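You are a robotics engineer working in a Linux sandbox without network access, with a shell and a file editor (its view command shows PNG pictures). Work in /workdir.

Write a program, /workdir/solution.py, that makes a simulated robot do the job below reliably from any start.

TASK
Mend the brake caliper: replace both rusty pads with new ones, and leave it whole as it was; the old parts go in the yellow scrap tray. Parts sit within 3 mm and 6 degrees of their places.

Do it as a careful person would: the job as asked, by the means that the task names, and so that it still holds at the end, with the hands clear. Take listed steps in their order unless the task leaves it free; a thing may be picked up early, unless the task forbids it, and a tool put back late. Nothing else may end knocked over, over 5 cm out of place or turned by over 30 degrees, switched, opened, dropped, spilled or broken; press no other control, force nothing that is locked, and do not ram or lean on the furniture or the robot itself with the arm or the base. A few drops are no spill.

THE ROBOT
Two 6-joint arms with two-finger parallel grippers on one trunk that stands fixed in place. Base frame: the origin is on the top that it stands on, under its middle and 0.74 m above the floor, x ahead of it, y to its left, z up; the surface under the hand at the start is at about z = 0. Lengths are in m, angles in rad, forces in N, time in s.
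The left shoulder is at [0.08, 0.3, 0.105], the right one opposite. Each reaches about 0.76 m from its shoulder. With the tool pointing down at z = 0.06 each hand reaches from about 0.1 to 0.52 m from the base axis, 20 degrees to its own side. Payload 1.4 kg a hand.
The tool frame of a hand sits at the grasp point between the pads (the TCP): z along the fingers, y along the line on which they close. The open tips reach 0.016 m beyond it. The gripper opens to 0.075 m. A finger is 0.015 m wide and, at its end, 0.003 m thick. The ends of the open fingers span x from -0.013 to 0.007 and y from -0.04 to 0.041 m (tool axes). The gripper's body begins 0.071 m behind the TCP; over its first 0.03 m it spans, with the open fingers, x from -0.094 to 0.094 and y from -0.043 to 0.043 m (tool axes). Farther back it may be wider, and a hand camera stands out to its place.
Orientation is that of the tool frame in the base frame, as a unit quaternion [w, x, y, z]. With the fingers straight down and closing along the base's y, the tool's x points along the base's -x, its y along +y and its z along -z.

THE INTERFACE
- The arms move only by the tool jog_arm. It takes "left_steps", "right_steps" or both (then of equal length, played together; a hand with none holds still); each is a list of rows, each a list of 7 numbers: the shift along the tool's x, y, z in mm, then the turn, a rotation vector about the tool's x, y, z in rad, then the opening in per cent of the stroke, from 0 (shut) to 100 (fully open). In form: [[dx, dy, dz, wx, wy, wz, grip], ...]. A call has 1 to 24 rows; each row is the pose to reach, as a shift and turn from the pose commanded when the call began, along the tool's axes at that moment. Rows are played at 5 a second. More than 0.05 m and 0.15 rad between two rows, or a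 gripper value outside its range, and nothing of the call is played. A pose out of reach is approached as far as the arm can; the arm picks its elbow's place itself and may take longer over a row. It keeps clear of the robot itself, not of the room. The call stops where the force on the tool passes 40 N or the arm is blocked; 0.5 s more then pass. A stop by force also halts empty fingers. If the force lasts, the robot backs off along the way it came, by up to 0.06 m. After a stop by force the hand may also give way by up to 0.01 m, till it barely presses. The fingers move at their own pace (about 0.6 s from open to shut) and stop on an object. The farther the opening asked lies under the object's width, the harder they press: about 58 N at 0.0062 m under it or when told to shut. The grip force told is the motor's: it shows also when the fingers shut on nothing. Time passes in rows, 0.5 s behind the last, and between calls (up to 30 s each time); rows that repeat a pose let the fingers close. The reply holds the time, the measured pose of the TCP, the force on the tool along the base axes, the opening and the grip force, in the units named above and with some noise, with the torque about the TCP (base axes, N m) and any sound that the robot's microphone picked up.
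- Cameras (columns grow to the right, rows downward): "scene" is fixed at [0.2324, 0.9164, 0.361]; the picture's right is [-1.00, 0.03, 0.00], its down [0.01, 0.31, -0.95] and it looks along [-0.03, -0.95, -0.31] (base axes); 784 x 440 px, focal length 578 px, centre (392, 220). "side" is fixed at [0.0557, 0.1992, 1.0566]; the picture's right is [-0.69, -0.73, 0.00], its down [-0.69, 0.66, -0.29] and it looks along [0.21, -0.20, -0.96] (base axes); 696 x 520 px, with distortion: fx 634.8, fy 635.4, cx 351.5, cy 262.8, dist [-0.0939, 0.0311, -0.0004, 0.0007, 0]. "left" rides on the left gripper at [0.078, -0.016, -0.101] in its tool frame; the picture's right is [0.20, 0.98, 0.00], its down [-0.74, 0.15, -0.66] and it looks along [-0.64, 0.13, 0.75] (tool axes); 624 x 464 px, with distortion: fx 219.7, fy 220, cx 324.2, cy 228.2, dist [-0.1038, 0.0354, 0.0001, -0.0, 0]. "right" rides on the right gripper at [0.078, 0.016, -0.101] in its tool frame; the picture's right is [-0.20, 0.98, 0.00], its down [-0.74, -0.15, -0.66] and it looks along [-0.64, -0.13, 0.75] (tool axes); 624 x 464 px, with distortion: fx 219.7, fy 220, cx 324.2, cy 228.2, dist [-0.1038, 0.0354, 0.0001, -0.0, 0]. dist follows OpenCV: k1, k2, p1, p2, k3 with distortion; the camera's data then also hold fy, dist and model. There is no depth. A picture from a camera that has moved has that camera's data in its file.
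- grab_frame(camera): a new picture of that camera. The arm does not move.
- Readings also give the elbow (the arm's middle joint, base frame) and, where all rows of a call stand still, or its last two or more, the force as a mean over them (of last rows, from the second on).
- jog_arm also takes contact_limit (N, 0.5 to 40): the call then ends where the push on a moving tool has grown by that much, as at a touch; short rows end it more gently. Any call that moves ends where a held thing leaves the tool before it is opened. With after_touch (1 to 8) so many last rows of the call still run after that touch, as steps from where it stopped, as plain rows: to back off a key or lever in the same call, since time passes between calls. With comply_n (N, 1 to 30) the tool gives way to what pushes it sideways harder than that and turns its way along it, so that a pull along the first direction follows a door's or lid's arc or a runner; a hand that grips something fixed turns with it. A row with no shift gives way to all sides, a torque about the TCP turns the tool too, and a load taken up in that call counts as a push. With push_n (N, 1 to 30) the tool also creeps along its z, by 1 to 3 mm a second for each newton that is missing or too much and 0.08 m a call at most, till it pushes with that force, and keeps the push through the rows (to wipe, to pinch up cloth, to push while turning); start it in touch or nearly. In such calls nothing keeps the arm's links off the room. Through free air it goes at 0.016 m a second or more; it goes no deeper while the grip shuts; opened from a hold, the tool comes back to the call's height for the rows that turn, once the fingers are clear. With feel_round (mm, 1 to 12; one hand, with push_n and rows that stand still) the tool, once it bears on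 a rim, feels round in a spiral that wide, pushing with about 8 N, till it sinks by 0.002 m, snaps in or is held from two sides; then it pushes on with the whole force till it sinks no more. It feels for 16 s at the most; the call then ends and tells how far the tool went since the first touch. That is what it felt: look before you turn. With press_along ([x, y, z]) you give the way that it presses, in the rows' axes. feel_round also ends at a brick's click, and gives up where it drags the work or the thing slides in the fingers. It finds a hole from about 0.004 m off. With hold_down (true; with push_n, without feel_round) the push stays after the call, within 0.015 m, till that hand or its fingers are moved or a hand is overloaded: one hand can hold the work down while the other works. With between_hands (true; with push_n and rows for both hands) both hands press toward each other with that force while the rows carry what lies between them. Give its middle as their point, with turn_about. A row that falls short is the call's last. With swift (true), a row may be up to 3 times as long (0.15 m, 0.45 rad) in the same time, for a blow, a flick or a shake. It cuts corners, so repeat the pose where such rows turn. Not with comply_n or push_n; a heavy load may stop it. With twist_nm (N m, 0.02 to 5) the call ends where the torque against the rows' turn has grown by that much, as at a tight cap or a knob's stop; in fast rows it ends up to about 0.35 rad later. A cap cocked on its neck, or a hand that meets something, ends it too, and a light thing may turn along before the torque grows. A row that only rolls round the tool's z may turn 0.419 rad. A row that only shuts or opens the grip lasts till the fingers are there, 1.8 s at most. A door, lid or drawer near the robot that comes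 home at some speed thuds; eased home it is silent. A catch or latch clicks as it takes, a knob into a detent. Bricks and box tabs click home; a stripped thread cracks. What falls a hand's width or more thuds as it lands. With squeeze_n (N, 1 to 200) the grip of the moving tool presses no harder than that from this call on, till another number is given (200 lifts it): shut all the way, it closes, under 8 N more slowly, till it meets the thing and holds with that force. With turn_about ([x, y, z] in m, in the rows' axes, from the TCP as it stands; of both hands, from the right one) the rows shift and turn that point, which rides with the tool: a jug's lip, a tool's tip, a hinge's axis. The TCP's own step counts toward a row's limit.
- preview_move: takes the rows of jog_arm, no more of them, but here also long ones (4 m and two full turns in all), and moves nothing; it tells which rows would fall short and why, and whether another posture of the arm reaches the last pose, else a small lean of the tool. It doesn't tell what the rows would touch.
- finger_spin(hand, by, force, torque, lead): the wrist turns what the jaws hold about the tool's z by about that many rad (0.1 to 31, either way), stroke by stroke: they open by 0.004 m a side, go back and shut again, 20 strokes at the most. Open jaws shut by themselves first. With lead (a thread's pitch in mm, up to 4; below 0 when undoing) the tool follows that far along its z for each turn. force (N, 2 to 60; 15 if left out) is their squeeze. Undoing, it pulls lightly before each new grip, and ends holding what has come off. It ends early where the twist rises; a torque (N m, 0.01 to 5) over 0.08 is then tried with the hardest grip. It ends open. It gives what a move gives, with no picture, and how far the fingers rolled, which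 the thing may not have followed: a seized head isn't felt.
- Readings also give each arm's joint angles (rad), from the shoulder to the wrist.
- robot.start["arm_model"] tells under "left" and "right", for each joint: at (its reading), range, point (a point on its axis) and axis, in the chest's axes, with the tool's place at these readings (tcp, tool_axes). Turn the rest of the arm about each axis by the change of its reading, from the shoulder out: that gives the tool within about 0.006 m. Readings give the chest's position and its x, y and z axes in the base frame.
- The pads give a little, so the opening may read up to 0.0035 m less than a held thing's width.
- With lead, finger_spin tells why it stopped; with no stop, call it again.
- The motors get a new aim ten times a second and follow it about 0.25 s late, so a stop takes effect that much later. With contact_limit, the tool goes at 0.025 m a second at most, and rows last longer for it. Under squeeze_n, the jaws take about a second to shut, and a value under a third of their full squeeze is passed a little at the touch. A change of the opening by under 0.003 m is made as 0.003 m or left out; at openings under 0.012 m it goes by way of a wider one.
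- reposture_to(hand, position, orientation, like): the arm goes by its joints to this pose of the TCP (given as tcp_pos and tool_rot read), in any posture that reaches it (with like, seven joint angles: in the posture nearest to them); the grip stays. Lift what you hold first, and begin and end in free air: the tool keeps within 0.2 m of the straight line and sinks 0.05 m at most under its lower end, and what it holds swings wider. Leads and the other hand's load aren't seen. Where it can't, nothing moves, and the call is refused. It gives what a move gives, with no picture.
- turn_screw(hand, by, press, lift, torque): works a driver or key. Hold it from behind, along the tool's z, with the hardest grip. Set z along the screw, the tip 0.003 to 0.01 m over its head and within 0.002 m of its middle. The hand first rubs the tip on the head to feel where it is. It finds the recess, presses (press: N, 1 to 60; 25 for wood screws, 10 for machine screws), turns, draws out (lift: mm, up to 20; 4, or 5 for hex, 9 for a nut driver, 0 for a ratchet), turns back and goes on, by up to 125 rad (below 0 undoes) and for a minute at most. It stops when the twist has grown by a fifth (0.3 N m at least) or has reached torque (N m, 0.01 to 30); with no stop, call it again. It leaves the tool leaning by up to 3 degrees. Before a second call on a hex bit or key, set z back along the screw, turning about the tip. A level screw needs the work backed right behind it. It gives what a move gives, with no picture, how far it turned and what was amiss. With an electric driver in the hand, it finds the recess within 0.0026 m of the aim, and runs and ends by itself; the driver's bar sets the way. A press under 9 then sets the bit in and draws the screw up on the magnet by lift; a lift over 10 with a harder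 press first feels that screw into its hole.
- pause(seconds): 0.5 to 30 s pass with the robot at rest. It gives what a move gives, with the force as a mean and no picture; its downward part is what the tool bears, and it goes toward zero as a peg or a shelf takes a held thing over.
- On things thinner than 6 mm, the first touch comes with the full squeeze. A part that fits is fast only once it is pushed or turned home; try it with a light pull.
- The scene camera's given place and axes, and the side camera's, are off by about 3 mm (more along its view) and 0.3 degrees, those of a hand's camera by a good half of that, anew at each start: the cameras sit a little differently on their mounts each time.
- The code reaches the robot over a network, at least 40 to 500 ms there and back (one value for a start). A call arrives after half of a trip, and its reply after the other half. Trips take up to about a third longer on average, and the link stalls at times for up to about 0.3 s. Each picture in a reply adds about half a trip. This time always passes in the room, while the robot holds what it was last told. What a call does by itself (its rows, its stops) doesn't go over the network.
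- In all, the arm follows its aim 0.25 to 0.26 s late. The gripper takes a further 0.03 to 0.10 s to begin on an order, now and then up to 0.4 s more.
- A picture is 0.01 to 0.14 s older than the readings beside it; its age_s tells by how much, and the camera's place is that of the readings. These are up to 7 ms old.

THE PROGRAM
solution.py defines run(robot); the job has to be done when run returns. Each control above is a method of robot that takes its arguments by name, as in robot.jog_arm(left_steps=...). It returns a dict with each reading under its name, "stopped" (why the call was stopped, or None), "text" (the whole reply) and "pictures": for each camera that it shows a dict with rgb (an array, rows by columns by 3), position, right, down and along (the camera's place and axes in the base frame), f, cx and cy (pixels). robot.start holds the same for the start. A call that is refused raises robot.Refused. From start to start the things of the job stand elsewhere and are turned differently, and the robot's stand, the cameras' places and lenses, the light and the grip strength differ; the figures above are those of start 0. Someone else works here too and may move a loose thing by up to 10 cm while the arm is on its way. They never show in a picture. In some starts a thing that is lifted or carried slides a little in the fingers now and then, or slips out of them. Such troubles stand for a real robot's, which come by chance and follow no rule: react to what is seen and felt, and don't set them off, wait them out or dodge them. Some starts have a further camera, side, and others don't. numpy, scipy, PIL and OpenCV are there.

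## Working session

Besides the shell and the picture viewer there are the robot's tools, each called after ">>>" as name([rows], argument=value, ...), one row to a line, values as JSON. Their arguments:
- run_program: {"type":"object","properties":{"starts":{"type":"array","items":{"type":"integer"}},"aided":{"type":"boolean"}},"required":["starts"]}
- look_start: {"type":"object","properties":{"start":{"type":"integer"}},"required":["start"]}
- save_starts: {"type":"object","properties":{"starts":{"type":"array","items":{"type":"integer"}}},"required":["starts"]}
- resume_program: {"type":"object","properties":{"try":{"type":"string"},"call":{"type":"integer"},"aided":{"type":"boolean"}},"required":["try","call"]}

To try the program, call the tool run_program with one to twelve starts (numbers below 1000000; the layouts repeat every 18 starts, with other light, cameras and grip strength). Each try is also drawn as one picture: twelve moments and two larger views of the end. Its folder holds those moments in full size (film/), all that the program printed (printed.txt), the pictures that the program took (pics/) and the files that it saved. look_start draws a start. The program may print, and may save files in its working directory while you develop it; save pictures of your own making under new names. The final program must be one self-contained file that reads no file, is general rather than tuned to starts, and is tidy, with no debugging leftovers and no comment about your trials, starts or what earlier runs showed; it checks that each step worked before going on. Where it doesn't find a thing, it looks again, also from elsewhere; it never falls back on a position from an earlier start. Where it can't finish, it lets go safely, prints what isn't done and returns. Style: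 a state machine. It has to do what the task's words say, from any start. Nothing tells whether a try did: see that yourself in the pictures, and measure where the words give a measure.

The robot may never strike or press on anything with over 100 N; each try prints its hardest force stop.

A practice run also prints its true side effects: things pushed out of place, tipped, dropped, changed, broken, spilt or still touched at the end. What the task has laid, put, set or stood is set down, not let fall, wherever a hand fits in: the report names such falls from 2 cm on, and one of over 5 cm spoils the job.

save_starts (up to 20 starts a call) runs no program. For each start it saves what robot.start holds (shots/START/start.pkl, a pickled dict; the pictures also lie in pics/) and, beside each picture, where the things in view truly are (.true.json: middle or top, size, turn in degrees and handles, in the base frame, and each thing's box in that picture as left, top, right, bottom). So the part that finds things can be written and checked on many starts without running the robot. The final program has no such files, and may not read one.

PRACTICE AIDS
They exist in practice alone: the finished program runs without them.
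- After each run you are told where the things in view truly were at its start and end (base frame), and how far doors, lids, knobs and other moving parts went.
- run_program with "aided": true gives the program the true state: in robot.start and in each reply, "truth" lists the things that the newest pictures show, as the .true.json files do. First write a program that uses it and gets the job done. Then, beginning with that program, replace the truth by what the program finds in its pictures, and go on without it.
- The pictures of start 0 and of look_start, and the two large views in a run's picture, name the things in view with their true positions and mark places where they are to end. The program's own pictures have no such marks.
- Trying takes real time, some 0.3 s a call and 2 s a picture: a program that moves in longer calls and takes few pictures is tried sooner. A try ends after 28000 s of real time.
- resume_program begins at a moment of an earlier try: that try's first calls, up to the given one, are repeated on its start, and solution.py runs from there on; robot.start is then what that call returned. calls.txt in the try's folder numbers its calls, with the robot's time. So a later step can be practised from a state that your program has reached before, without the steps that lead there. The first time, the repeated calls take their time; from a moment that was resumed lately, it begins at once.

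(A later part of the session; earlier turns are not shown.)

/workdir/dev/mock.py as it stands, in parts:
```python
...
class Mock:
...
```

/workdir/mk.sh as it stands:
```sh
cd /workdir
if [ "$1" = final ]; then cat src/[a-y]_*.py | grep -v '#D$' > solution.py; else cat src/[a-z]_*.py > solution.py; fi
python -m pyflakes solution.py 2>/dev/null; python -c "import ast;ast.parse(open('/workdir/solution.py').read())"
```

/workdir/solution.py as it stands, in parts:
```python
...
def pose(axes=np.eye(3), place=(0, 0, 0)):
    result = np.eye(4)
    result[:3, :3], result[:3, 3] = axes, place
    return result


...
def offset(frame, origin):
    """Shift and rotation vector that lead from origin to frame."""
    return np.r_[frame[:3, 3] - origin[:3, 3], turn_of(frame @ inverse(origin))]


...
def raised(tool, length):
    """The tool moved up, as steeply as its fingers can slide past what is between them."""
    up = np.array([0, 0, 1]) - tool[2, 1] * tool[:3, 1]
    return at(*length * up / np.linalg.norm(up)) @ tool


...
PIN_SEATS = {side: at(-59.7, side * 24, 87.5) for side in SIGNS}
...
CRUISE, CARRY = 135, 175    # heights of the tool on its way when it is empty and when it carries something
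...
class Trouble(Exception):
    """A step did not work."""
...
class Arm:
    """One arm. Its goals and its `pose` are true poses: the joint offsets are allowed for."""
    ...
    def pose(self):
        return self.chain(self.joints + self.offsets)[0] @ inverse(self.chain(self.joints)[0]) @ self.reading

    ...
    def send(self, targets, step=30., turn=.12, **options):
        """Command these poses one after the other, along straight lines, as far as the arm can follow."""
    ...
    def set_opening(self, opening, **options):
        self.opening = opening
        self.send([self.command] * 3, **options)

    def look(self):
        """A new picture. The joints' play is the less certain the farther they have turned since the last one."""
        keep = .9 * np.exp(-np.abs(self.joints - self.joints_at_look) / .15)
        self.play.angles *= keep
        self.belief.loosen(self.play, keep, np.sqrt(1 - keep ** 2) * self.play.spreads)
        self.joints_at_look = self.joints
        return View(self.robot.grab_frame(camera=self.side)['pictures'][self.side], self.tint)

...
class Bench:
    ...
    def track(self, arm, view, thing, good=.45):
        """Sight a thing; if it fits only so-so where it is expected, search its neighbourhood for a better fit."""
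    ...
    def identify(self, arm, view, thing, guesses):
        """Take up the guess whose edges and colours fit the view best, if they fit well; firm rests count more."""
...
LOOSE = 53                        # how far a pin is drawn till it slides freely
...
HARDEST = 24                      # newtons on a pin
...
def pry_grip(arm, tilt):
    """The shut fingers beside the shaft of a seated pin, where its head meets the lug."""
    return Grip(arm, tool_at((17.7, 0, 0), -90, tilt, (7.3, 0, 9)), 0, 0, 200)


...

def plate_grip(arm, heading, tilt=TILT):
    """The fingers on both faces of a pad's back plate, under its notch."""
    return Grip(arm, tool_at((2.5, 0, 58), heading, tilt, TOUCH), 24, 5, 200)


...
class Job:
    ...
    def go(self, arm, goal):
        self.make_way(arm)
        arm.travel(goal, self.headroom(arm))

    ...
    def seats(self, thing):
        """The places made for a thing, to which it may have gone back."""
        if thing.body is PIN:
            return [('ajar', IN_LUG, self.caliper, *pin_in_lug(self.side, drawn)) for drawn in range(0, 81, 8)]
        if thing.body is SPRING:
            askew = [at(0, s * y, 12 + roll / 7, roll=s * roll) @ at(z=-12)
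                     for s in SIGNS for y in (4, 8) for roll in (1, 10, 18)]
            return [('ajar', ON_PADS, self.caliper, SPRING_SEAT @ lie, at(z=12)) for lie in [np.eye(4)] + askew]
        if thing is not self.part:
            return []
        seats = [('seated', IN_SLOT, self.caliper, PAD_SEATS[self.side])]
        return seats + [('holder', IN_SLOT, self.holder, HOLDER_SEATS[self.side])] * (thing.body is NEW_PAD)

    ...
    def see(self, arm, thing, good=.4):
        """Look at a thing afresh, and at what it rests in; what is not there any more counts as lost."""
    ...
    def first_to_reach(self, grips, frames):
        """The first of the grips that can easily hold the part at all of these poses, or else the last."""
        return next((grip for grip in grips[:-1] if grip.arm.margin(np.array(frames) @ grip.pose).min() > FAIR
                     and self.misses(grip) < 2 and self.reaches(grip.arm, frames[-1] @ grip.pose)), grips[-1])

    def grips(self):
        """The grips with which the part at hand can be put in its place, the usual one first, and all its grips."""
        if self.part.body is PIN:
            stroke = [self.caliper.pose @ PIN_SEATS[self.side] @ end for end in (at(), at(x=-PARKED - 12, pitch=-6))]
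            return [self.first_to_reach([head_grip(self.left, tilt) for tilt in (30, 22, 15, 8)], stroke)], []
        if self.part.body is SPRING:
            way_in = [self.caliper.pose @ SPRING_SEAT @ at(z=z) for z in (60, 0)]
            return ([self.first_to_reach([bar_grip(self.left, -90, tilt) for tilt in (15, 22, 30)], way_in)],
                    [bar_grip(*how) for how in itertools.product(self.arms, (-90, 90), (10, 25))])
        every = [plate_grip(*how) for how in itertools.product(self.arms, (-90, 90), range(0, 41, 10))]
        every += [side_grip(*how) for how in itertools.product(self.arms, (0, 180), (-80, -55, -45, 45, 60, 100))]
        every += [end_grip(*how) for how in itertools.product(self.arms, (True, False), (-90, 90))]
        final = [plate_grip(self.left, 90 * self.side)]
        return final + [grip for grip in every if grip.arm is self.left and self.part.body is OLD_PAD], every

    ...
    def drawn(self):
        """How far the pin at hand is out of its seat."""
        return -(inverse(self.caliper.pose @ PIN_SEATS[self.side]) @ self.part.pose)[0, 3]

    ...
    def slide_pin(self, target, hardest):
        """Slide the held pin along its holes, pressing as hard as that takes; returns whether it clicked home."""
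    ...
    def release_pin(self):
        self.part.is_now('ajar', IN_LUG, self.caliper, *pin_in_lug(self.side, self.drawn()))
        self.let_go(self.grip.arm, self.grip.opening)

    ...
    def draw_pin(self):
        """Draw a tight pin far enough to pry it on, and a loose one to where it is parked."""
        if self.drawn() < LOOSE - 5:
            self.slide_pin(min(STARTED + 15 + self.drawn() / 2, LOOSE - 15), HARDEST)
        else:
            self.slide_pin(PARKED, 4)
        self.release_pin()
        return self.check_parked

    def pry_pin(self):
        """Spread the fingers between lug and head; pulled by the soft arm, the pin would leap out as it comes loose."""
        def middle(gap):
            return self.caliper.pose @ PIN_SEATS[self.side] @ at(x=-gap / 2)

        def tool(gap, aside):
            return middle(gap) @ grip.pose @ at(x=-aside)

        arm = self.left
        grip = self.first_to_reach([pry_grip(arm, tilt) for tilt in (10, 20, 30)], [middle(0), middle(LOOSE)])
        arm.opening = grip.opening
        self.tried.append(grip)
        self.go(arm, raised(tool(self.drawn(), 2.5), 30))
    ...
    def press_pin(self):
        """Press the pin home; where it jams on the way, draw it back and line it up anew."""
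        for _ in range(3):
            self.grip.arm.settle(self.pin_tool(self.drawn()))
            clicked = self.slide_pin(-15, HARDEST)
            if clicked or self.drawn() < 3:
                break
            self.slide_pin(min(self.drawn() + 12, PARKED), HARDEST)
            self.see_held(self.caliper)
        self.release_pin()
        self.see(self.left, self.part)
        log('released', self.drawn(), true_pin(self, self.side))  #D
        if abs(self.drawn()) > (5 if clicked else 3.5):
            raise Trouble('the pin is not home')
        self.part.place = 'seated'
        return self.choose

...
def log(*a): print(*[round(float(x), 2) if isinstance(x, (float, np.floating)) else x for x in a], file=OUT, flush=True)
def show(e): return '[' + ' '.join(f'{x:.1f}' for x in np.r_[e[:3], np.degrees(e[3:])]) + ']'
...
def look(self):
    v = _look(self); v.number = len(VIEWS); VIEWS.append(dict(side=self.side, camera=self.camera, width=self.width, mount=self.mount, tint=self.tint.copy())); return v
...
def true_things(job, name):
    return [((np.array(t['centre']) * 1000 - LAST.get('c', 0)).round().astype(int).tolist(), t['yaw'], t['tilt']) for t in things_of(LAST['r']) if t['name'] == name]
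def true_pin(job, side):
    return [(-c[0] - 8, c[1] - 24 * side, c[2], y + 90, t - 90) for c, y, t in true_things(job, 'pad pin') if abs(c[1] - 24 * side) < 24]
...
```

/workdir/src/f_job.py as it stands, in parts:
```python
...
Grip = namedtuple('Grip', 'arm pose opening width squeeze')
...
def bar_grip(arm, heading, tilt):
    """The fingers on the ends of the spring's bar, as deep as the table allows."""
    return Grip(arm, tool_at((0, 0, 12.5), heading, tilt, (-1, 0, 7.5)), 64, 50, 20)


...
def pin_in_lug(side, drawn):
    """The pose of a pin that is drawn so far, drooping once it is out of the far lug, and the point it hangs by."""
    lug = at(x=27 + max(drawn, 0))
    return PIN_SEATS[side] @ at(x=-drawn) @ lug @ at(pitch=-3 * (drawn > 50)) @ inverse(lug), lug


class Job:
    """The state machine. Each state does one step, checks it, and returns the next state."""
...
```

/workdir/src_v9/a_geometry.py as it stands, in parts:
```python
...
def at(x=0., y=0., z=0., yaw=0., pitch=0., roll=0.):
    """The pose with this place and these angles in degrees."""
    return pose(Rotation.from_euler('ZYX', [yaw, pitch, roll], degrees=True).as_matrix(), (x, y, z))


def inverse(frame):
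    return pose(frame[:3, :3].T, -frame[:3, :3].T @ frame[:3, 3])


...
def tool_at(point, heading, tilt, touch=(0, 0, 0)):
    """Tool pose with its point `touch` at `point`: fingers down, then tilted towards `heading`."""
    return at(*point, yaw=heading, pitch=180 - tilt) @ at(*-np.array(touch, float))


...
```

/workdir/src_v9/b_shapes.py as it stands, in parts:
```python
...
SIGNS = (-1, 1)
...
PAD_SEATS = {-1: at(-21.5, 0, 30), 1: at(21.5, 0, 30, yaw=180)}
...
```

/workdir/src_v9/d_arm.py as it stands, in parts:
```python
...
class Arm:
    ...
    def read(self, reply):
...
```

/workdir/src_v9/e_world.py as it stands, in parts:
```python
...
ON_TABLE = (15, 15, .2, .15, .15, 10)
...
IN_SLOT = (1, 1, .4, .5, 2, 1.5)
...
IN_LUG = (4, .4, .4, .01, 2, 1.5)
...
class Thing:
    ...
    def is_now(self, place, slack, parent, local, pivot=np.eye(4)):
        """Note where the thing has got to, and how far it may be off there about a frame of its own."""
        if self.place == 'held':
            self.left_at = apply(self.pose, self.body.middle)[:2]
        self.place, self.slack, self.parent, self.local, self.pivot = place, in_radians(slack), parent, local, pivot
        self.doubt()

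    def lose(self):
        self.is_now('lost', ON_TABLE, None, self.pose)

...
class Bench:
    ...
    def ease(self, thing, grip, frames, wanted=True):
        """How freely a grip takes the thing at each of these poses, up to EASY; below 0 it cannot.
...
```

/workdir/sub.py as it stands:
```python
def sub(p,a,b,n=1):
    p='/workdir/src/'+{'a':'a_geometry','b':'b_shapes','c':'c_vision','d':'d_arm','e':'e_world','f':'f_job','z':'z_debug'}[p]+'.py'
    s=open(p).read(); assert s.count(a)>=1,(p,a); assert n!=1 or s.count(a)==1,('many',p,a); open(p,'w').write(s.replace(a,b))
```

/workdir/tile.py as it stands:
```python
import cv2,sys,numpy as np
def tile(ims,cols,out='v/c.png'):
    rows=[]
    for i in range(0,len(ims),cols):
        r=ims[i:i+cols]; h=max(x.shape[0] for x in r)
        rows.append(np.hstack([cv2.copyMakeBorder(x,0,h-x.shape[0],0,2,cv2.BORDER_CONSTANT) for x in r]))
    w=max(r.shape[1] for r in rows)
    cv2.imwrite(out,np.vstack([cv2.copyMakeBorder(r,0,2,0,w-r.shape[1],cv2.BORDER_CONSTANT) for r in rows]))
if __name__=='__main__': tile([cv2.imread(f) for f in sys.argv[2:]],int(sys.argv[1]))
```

View /workdir/v/c.png

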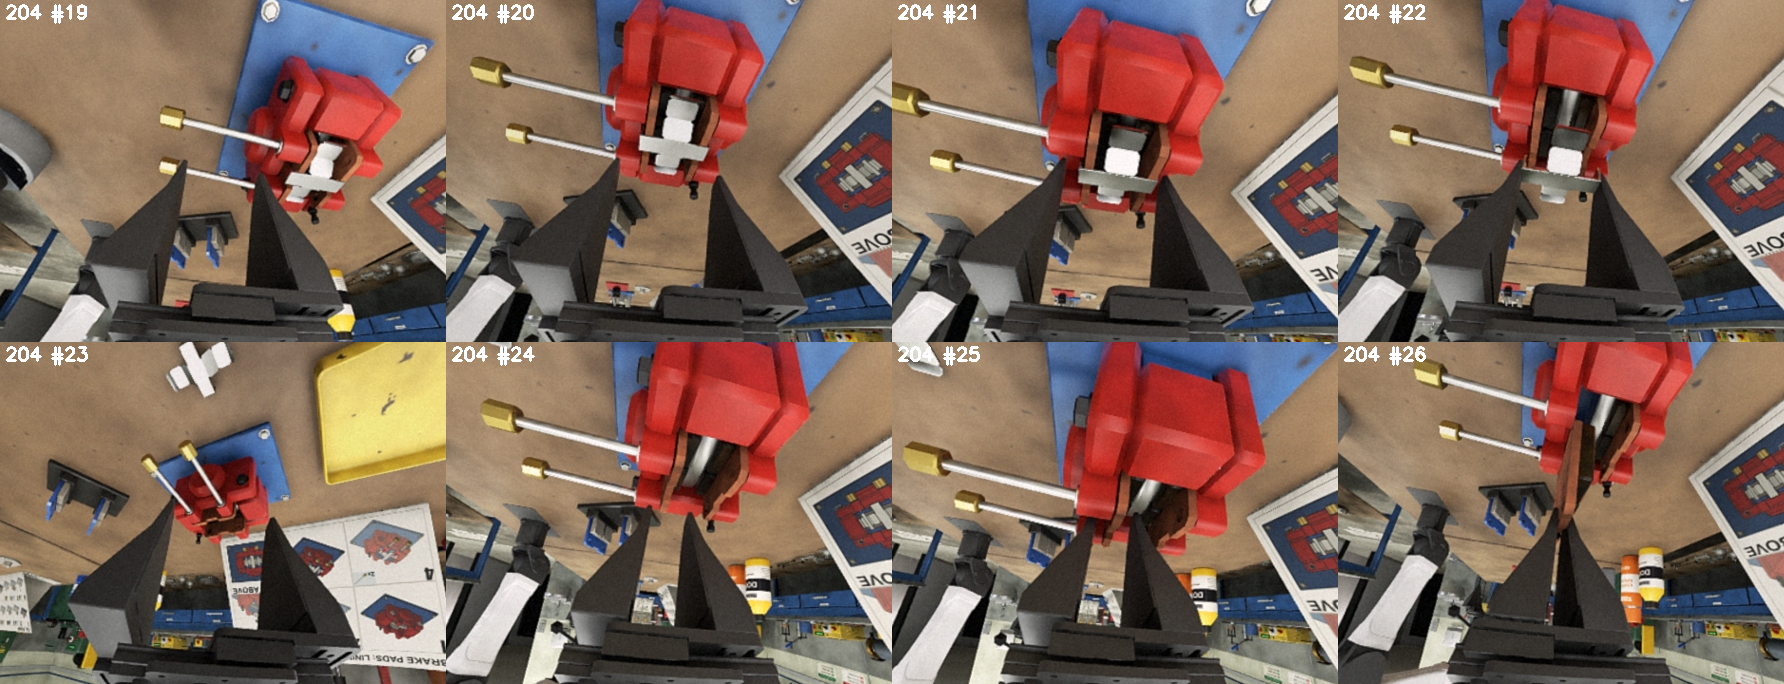

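```bash
cd /workdir && cat dev/mock.py | cut -c1-220; cat dev/m2.py | cut -c1-220; grep -h -A3 "== set_down spring" runs/03[2-9]*/out.txt runs/04*/out.txt | grep ^spot | head -40 | tr '\n' ';'
```

```text
# offline stand-in for the robot: ideal arms, pictures rendered from the program's own shapes. Finds logic errors only.
exec(open('/workdir/dev/lib.py').read().replace('"OUT = sys.stdout"','"OUT = open(\'/tmp/mock_%d.txt\' % os.getpid(), \'w\')"'))
RGB={RED:(190,45,40),BLUE:(55,95,165),YELLOW:(215,190,65),RUST:(135,78,42),STEEL:(200,200,196),DARK:(62,62,60),TABLE:(165,134,104),LINING:(105,94,78),WORN:(52,40,30),HAND:(55,55,53),MIRROR:(190,190,186)}
RGB=np.array([RGB[k] for k in range(11)],np.float32)
class Mock:
    class Refused(Exception): pass
    def __init__(s,k,events=()):
        s.start=pickle.load(open(f'/workdir/shots/{k%18}/start.pkl','rb')); s.events=list(events); s.calls=0; s.clock=0; s.pics=0
        c,h,psi,_,_=pickle.load(open('/workdir/dev/lay.pkl','rb'))[k%18]
        C=s.C=at(*np.array(c)*1000); H=at(*np.array(h)*1000,yaw=psi)
        s.T={'caliper':[CALIPER,C],'tray':[TRAY,at(-40,255)@C],'holder':[HOLDER,H],'spring':[SPRING,C@SPRING_SEAT]}
        for d in SIGNS: s.T.update({f'pin{d}':[PIN,C@PIN_SEATS[d]],f'old{d}':[OLD_PAD,C@PAD_SEATS[d]],f'new{d}':[NEW_PAD,H@HOLDER_SEATS[d]]})
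        s.arms={n:Arm(s,n,Belief()) for n in ('left','right')}; s.held={}; s.R={k:v for k,v in s.start.items()}
        for n,a in s.arms.items(): a.tool=a.command=a.reading; a.view=View(s.start['pictures'][n]); a.R=a.view.rays(np.stack(np.meshgrid(np.arange(624),np.arange(464)),-1))
    def reply(s,stop=None,heard=None):
        r=dict(s.R,stopped=stop,heard=heard,clock=round(s.clock,1),text='')
        for n,a in s.arms.items():
            q=Rotation.from_matrix(a.tool[:3,:3]).as_quat(); J=np.zeros(7); J[a.used]=a.solve(a.tool)
            r.update({n+'_tcp_pos':a.tool[:3,3]/1000,n+'_tool_rot':[q[3],*q[:3]],n+'_joint angles':J,n+'_grip_width':a.width/1000})
        return r
    def floor(s,name,F):
        B=s.T[name][0]; m=apply(F,B.middle); l=apply(inverse(s.C),m); low=apply(F,B.corners)[:,2].min()
        if abs(l[0])<25 and abs(l[1])<20: return (81.5 if B is SPRING else 30)-low
        t=apply(inverse(s.T['tray'][1]),m); h=apply(inverse(s.T['holder'][1]),m)
        return (4 if abs(t[0])<80 and abs(t[1])<100 else 10 if abs(h[0])<70 and abs(h[1])<45 else 0)-low
    def settle(s,name):
        B,F=s.T[name]
        if B is PIN: return
        if B is not SPRING and F[2,2]<.9:
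            up=F[2,0]>0; m=apply(F,B.middle); yaw=np.degrees(np.arctan2(F[1,1],F[0,1]))-90
            F=at(m[0],m[1],0,yaw=yaw,pitch=-90 if up else 90)@at(*-B.middle)
        s.T[name][1]=at(z=s.floor(name,F))@F
    def jog_arm(s,left_steps=None,right_steps=None,**o):
        n='left' if left_steps else 'right'; a=s.arms[n]; rows=left_steps or right_steps; s.calls+=1; base=a.command; heard=None
        assert 1<=len(rows)<=24; s.clock+=.2*len(rows)+.8
        for row in rows:
            T=base@pose(rotation(row[3:6]),row[:3]); assert distance(T,a.command)<50 and angle(T,a.command)<8.6,'row'; a.command=T
            if a.margin(T)<-25: print('far',n,a.margin(T))
            if n in s.held:
                name,rel=s.held[n]
                if name[:3]=='pin':
                    d=int(name[3:]); x=(inverse(s.C@PIN_SEATS[d])@T@rel)[0,3]
                    if x>0: heard='snap'
                    T=s.C@PIN_SEATS[d]@at(x=min(x,0))@inverse(rel)
                else: T=at(z=max(0,s.floor(name,T@rel)))@T
                s.T[name][1]=T@rel
            a.tool=T; w=row[6]*.75
            for e in list(s.events):
                if e[0](s):
                    s.events.remove(e); was=n in s.held; e[1](s)
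                    if was and n not in s.held: a.width=0; a.command=a.tool; return s.reply('the held thing left the tool')
            if n in s.held and w>a.width: s.settle(s.held.pop(n)[0])
            if n not in s.held:
                if w<1 and a.width>1:
                    for name,(B,F) in s.T.items():
                        if name in('caliper','tray','holder'): continue
                        ys=np.arange(-a.width/2,a.width/2,.25); P=np.array([(x,y,z) for y in ys for x in (-5,-2,1,4) for z in np.arange(2,15.1,.5)])
                        L=apply(inverse(F)@T,P); ins=(np.maximum.reduceat(B.planes[:,:3]@L.T+B.planes[:,3:],B.first)<0).any(0)
                        if ins.any(): y=P[ins,1]; w=np.ptp(y)+.25; s.T[name][1]=F=T@at(y=-(y.max()+y.min())/2)@inverse(T)@F; s.held[n]=(name,inverse(T)@F); break
                for d in SIGNS:
                    S=s.C@PIN_SEATS[d]; p=(inverse(S)@T)[:3,3]; x=-(inverse(S)@s.T[f'pin{d}'][1])[0,3]
                    if abs(p[1])<14 and abs(p[2])<14 and 17.7-x<p[0]<17.7 and abs((inverse(S)@T)[0,1])>.9 and w+8>x: s.T[f'pin{d}'][1]=S@at(x=-w-8)
                a.width=w
        return s.reply(None,heard)
    def preview_move(s,**k):
        assert len(list(k.values())[0])<=24; return dict(text='every row is in reach')
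    def grab_frame(s,camera):
        a=s.arms[camera]; cam=a.tool@a.mount; s.pics+=1
        sc=a.own_parts()+[(B,inverse(cam)@F) for B,F in s.T.values()]
        R=a.R.reshape(464,624,3)[:340].reshape(-1,3)
        d,m,f=cast(sc,R); shade=np.ones(len(f))
        for i,(B,F) in enumerate(sc):
            k=(f>=0)&(f//OWN_FACES==i); N=B.planes[f[k]%OWN_FACES,:3]@(cam@F)[:3,:3].T; shade[k]=.78+.25*N@[-.4,.3,.85]
        im=np.full((464,624,3),50,np.float32); im[:340]=(RGB[m]*shade[:,None]).reshape(340,624,3)
        im=np.clip(cv2.GaussianBlur(im,(0,0),.7)+np.random.randn(464,624,3)*1.5,0,255).astype(np.uint8)
        if os.environ.get('PICS'): cv2.imwrite(f'/tmp/m_{s.pics-1}.png',im[...,::-1])
        return dict(pictures={camera:dict(s.start['pictures'][camera],rgb=im)})
    def report(s):
        for n,(B,F) in s.T.items():
            if n[:3] in('pin','new','spr'):
                seat=SPRING_SEAT if n=='spring' else (PIN_SEATS if n[0]=='p' else PAD_SEATS)[int(n[3:])]
                e=offset(inverse(s.C)@F,seat); print(n,round(np.linalg.norm(e[:3]),1),round(np.degrees(np.linalg.norm(e[3:]))),end='; ')
            if n[:3]=='old': print(n,apply(inverse(s.T['tray'][1])@F,B.middle).round(),end='; ')
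        print(s.calls,'calls',s.pics,'pics',round(s.clock),OUT.name)
def holding(name,z=0,side=None): return lambda s: any(h[0]==name and side in(None,n) for n,h in s.held.items()) and s.T[name][1][2,3]>z
def drop(name,F):
    def f(s): s.held={n:h for n,h in s.held.items() if h[0]!=name}; s.T[name][1]=F(s); s.settle(name)
    return f
def move(names,M):
    def f(s):
        c=at(*s.T[names[0]][1][:3,3])
        for n in names: s.T[n][1]=c@M@inverse(c)@s.T[n][1]
    return f
def save(end=True): pass
exec(open('/workdir/dev/mock.py').read())
k=sys.argv[1]; OUT=open(f'/tmp/mock_E{k}.txt','w')
def gone(name):
    def f(s): s.T[name][1]=at(2000,2000,0)
    return f
if k=='a': m=Mock(4); m.events=[(holding('old-1',90),gone('tray'))]
if k=='b': m=Mock(12); m.events=[(holding('old-1',90),move(['tray'],at(-60,70,yaw=20))),(holding('old1',90),move(['holder','new-1','new1'],at(-50,-80,yaw=-25))),(holding('spring',110),drop('spring',lambda s:at(170,-30,20
run(m); print(k,end=': '); m.report(); print('held at end',m.held.keys())
spot [155. -35.] 15.0 1.0;spot [185. 130.] 45.0 1.0;spot [140.  70.] 45.0 1.0;spot [200.  25.] 60.0 1.0;spot [155.  25.] 15.0 1.0;spot [ 140. -110.] -60.0 1.0;spot [155.  40.] 15.0 1.0;spot [ 140. -110.] 75.0 1.0;spot [185. -80.] 30.0 1.0;spot [185.  10.] 15.0 1.0;spot [155.  40.] 45.0 1.0;spot [185.  85.] 135.0 1.0;spot [200.  40.] -45.0 1.0;spot [155.  40.] 0.0 1.0;spot [ 155. -125.] 60.0 1.0;spot [155.  40.] 30.0 1.0;spot [185.  55.] 120.0 1.0;
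```

```bash
cd /workdir && cat dev/lib.py | cut -c1-200; cat > dev/cov.py <<'EOF'
exec(open('/workdir/dev/mock.py').read())
import matplotlib; matplotlib.use('Agg'); import matplotlib.pyplot as plt
EOF
python -c "import matplotlib" ; cat > dev/cov.py <<'EOF'
exec(open('/workdir/dev/mock.py').read())
def setup(k):
    m=Mock(k); j=Job(m)
    j.caliper.is_now('table',ON_TABLE,None,m.C); j.tray.is_now('table',ON_TABLE,None,m.T['tray'][1]); j.holder.is_now('table',ON_TABLE,None,m.T['holder'][1])
    for s in SIGNS:
        j.pins[s].is_now('parked',IN_LUG,j.caliper,*pin_in_lug(s,70.5)); j.old_pads[s].lose(); j.new_pads[s].is_now('seated',IN_SLOT,j.caliper,PAD_SEATS[s])
    return m,j
def tab_grip(arm,end,heading,tilt):
    return Grip(arm,tool_at((20*end,0,12.5),heading,tilt,(-1,0,7.5)),26,14,20)
def wing_grip(arm,end,heading,tilt):
    return Grip(arm,tool_at((0,14*end,6),heading,tilt,(-1,0,12)),32,20,20)
if __name__=='__main__':
  rows=[]
  for k in (6,2,7,3):
    m,j=setup(k); sp=j.spring
    xs=np.arange(110,400,10); ys=m.C[1,3]+np.arange(-220,160,10); yaws=np.arange(0,180,15)
    F=np.array([at(x,y,0,yaw=w) for x in xs for y in ys for w in yaws])
    L=(inverse(m.C)@F)[:,:3,3]; F[:,2,3]=np.where((abs(L[:,0])<75)&(abs(L[:,1])<100),8,0)
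    ok=np.array([not ((abs(l[0])<70)&(abs(l[1])<85)) for l in L])
    def cover(grips): return np.max([j.bench.ease(sp,g,F) for g in grips],axis=0)
    A=cover([bar_grip(*h) for h in itertools.product(j.arms,(-90,90),(10,25))])
    A2=np.maximum(A,cover([bar_grip(*h) for h in itertools.product(j.arms,(-90,90),(-20,0,40))]))
    B=np.maximum(A2,cover([tab_grip(a,e,h,t) for a in j.arms for e in SIGNS for h in (0,180) for t in (0,20,35,50)]))
    W=np.maximum(B,cover([wing_grip(a,e,h,t) for a in j.arms for e in SIGNS for h in (90,-90) for t in (0,20,35,50)]))
    ims=[]
    for E in (A,A2,B,W):
        im=((E>2)*ok).reshape(len(xs),len(ys),-1).mean(2); print(k,round(((E>2)*ok).sum()/ok.sum(),2),end=' | ')
        im=cv2.applyColorMap((im*255).astype(np.uint8),cv2.COLORMAP_VIRIDIS); im[~ok.reshape(len(xs),len(ys),-1)[:,:,0]]=(0,0,160)
        ims.append(np.pad(cv2.resize(im[::-1,::-1],None,fx=9,fy=9,interpolation=0),((3,3),(3,3),(0,0)),constant_values=255))
    print(m.C[:2,3]); rows.append(np.hstack(ims))
  cv2.imwrite('/workdir/v/c.png',np.vstack(rows))
EOF
python dev/cov.py
```

```text
import os, sys, glob, json
sys.path.insert(0,'/workdir')
from tile import tile
exec(''.join(open(f).read() for f in sorted(glob.glob('/workdir/src/[a-z]_*.py'))).replace("OUT = open('out.txt', 'w')","OUT = sys.stdout"),globals())
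def rundir(r): return sorted(glob.glob(f'/workdir/runs/{r}*'))[-1]
def load(r):
    d=rundir(r); V,N=pickle.load(open(d+'/log.pkl','rb'))
    fs=[f for f in sorted(glob.glob(d+'/pics/*.png'),key=lambda f:int(os.path.basename(f).split('_')[0])) if not os.path.basename(f).startswith('000')][-len(V):]
    for v,f in zip(V,fs): v['file']=f
    return V,N
def view_of(v):
    j=json.load(open(v['file'][:-4]+'.json')); j['rgb']=cv2.imread(v['file'])[...,::-1].copy(); return View(j,v.get('tint',(0,0)))
def overlay(view,scene,others=(),box=None,scale=3,pad=25):
    im=cv2.resize((view.image[...,::-1]*255).astype(np.uint8),None,fx=scale,fy=scale,interpolation=cv2.INTER_CUBIC); allp=[]
    for n,(b,T) in enumerate(scene):
        e=visible_edges(view,b,T,list(others)); allp.append(np.clip(view.project(apply(T,b.corners)),0,view.size))
        if e is None: continue
        for p in (e[1]+.5)*scale-.5: cv2.circle(im,(int(round(p[0]*16)),int(round(p[1]*16))),14,[(0,255,0),(255,0,255),(255,255,0),(0,255,255),(0,0,255)][n%5],-1,cv2.LINE_AA,4)
    if box is None:
        p=np.vstack(allp); box=np.r_[np.maximum(p.min(0)-pad,0),p.max(0)+pad].astype(int)
    return im[box[1]*scale:box[3]*scale,box[0]*scale:box[2]*scale]
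6 0.56 | 6 0.63 | 6 0.87 | 6 0.9 | [360. 100.]
2 0.52 | 2 0.62 | 2 0.84 | 2 0.87 | [360. -50.]
7 0.43 | 7 0.49 | 7 0.77 | 7 0.81 | [360. 150.]
3 0.45 | 3 0.54 | 3 0.84 | 3 0.88 | [310. -50.]Traceback (most recent call last):
  File "<string>", line 1, in <module>
    import matplotlib
ModuleNotFoundError: No module named 'matplotlib'
```

View /workdir/v/c.png

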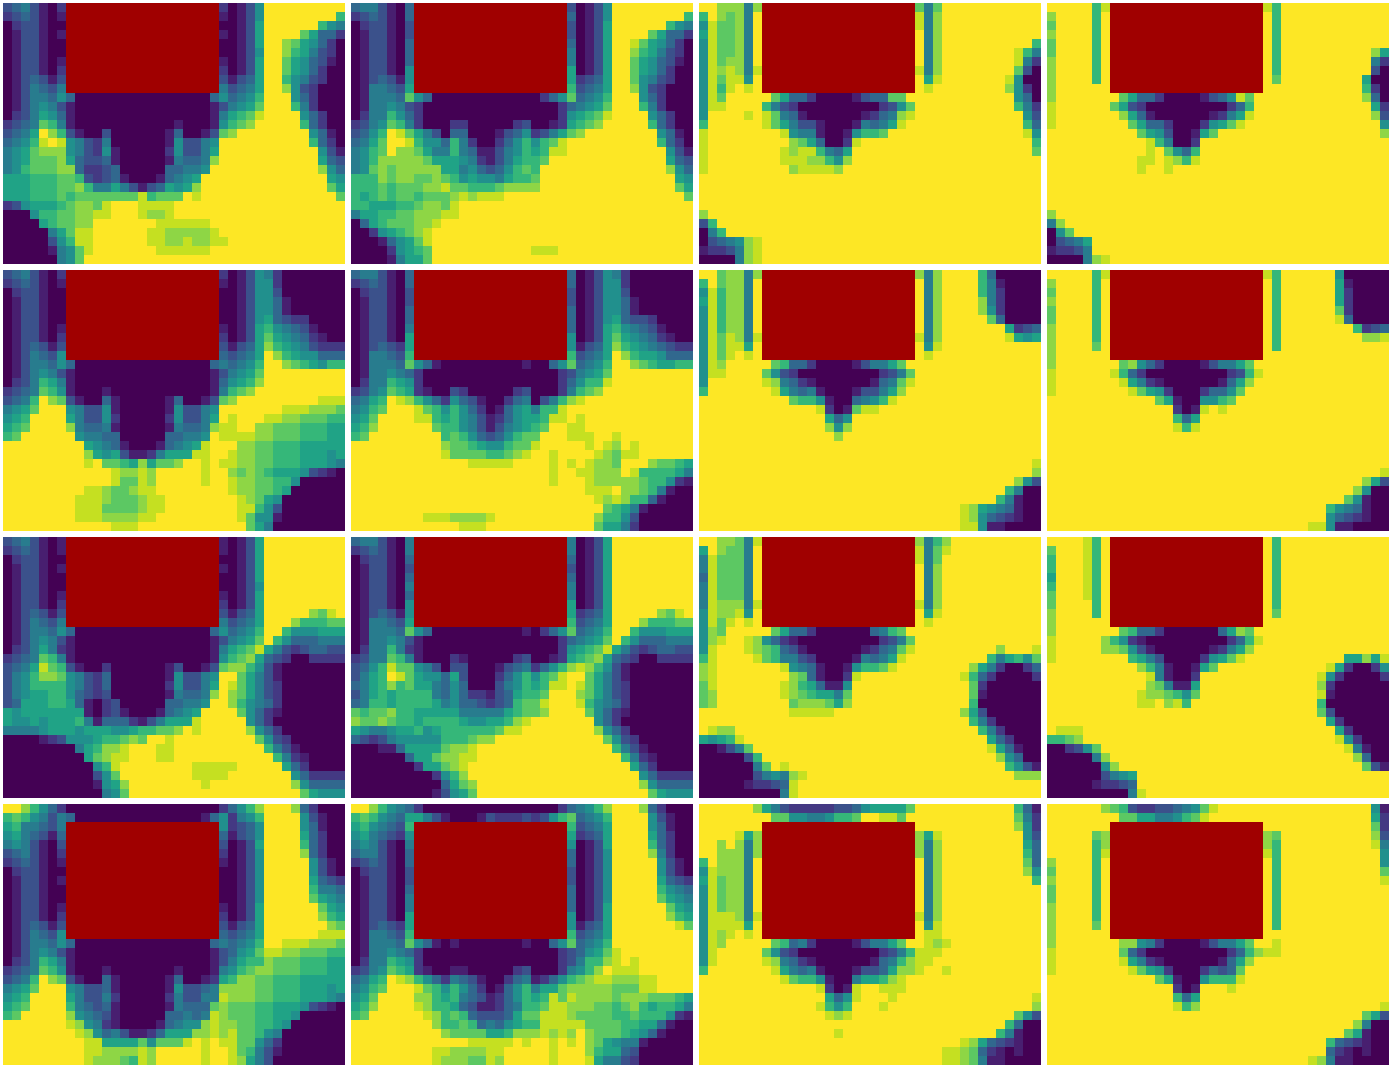

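```bash
cd /workdir && cat dev/y_test.py | cut -c1-220; cat dev/pins_only.py; cat sub.py
```

```text
class DropJob(Job):
    """practice harness: open the fingers now and then"""
    drops = 0
    def see_held(self, target=None):
        if not hasattr(self, 'rng'):
            self.rng = np.random.default_rng(int(abs(self.holder.pose[0, 3] * 1000)))
        part, arm = self.part, self.grip.arm
        over = distance(part.pose, self.caliper.pose @ at(z=90)) < 45
        if part.body is not PIN and self.drops < 5 and (over or part.pose[2, 3] < 110) and self.rng.random() < (.25 if over else .12):
            self.drops += 1
            log('##### DROP', part.name, show(offset(inverse(self.caliper.pose) @ part.pose, np.eye(4))))
            opening, arm.load = arm.load + 14, None
            arm.set_opening(opening)
            self.patience += 2
            raise Trouble('dropped')
        return Job0.see_held(self, target)
Job0, Job = Job, DropJob
    pickle.dump((VIEWS, NOTES), open('log.pkl', 'wb'))


_choose = Job.choose
def choose(self):
    if all(p.place == 'parked' for p in self.pins.values()) and not getattr(self, 'half', 0):
        self.half = 1
        self.spring.place = 'seated'
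        for p in self.old_pads.values(): p.place = 'tray'
        for p in self.new_pads.values(): p.place = 'seated'
    return _choose(self)
Job.choose = choose
def sub(p,a,b,n=1):
    p='/workdir/src/'+{'a':'a_geometry','b':'b_shapes','c':'c_vision','d':'d_arm','e':'e_world','f':'f_job','z':'z_debug'}[p]+'.py'
    s=open(p).read(); assert s.count(a)>=1,(p,a); assert n!=1 or s.count(a)==1,('many',p,a); open(p,'w').write(s.replace(a,b))
```

```bash
cd /workdir && python - <<'EOF'
exec(open('/workdir/sub.py').read())
sub('f','''            clicked = self.slide_pin(-15, HARDEST)
            if clicked or self.drawn() < 3:
                break
''','''            if self.slide_pin(-15, HARDEST) or self.drawn() < 3:
                break
''')
sub('f','''        self.release_pin()
        self.see(self.left, self.part)
        log('released', self.drawn(), true_pin(self, self.side))  #D
        if abs(self.drawn()) > (5 if clicked else 3.5):
            raise Trouble('the pin is not home')
        self.part.place = 'seated'
        return self.choose
''','''        self.release_pin()
        return self.check_home

    def check_home(self):
        """The pin is home once a look from its side shows no gap under its head."""
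        arm, pin = self.left, self.part
        self.go(arm, raised(self.caliper.pose @ PIN_SEATS[self.side] @ self.beside_pin().pose, 35))
        view = arm.look()
        self.bench.track(arm, view, self.caliper)
        if not self.bench.identify(arm, view, pin, self.seats(pin)) or self.drawn() > 2:
            raise Trouble('the pin is not home')
        log('released', self.drawn(), true_pin(self, self.side))  #D
        pin.place = 'seated'
        return self.choose
''')
sub('f','''        def middle(gap):
            return self.caliper.pose @ PIN_SEATS[self.side] @ at(x=-gap / 2)

        def tool(gap, aside):
            return middle(gap) @ grip.pose @ at(x=-aside)

        arm = self.left
        grip = self.first_to_reach([pry_grip(arm, tilt) for tilt in (10, 20, 30)], [middle(0), middle(LOOSE)])
''','''        def tool(gap, aside):
            return self.caliper.pose @ PIN_SEATS[self.side] @ at(x=-gap / 2) @ grip.pose @ at(x=-aside)

        arm, grip = self.left, self.beside_pin()
''')
sub('f','''    def grips(self):
''','''    def beside_pin(self):
        """How the hand stands beside the pin at hand, to pry it or to look at it."""
        stroke = [self.caliper.pose @ PIN_SEATS[self.side] @ at(x=-x) for x in (0, LOOSE / 2)]
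        return self.first_to_reach([pry_grip(self.left, tilt) for tilt in (10, 20, 30)], stroke)

    def grips(self):
''')
sub('f','for drawn in range(0, 81, 8)]','for drawn in range(0, 81, 4)]')
sub('f','''def plate_grip(''','''def tab_grip(arm, end, heading, tilt):
    """The fingers on the edges of the spring's bar, where one end of it stands out over the wings."""
    return Grip(arm, tool_at((21 * end, 0, 12.5), heading, tilt, (-1, 0, 7.5)), 28, 14, 20)


def plate_grip(''')
sub('f','''            return ([self.first_to_reach([bar_grip(self.left, -90, tilt) for tilt in (15, 22, 30)], way_in)],
                    [bar_grip(*how) for how in itertools.product(self.arms, (-90, 90), (10, 25))])
''','''            every = [bar_grip(*how) for how in itertools.product(self.arms, (-90, 90), (-20, 10, 25, 40))]
            every += [tab_grip(*how) for how in itertools.product(self.arms, SIGNS, (0, 180), (-35, 15, 30, 45))]
            return [self.first_to_reach([bar_grip(self.left, -90, tilt) for tilt in (15, 22, 30)], way_in)], every
''')
EOF
cat > dev/drop_spring.py <<'EOF'


# practice harness: carry the spring to and fro and open the fingers on the way
RNG = []
_travel = Arm.travel
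def travel(self, goal, height=CRUISE):
    if self.load and JOB[0].part is JOB[0].spring and JOB[0].armed:
        JOB[0].armed = False
        route = self.route(goal, height); k = RNG[0].integers(1, max(len(route) - 2, 2))
        self.send(route[:k], 32., .14)
        log('##### DROP', show(offset(inverse(JOB[0].caliper.pose) @ JOB[0].spring.pose, np.eye(4))))
        opening, self.load = self.load + 14, None
        self.set_opening(opening)
        log('##### LANDED', true_things(JOB[0], 'pad spring'))
        JOB[0].patience = 10
        raise Trouble('dropped')
    _travel(self, goal, height)
Arm.travel = travel
JOB = []
class DropJob(Job):
    phase, armed = 0, True
    def steps(self):
        if not JOB: JOB.append(self); RNG.append(np.random.default_rng(int(abs(self.holder.pose[0, 3] * 1000))))
        goal = 'seated' if self.phase % 2 else 'table'
        if self.spring.place == goal and self.phase < PHASES:
            log('##### PHASE DONE', self.phase); self.phase += 1; self.armed = True; self.patience = 10
            return self.steps()
        if self.phase >= PHASES: return []
        return [(self.pins, 'parked', self.draw_pin), ({0: self.spring}, goal, self.seat_spring if self.phase % 2 else self.set_down)]
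Job0, Job = Job, DropJob
PHASES = 8
EOF
sh mk.sh && cat dev/drop_spring.py >> solution.py
```

```text
(no output)
```

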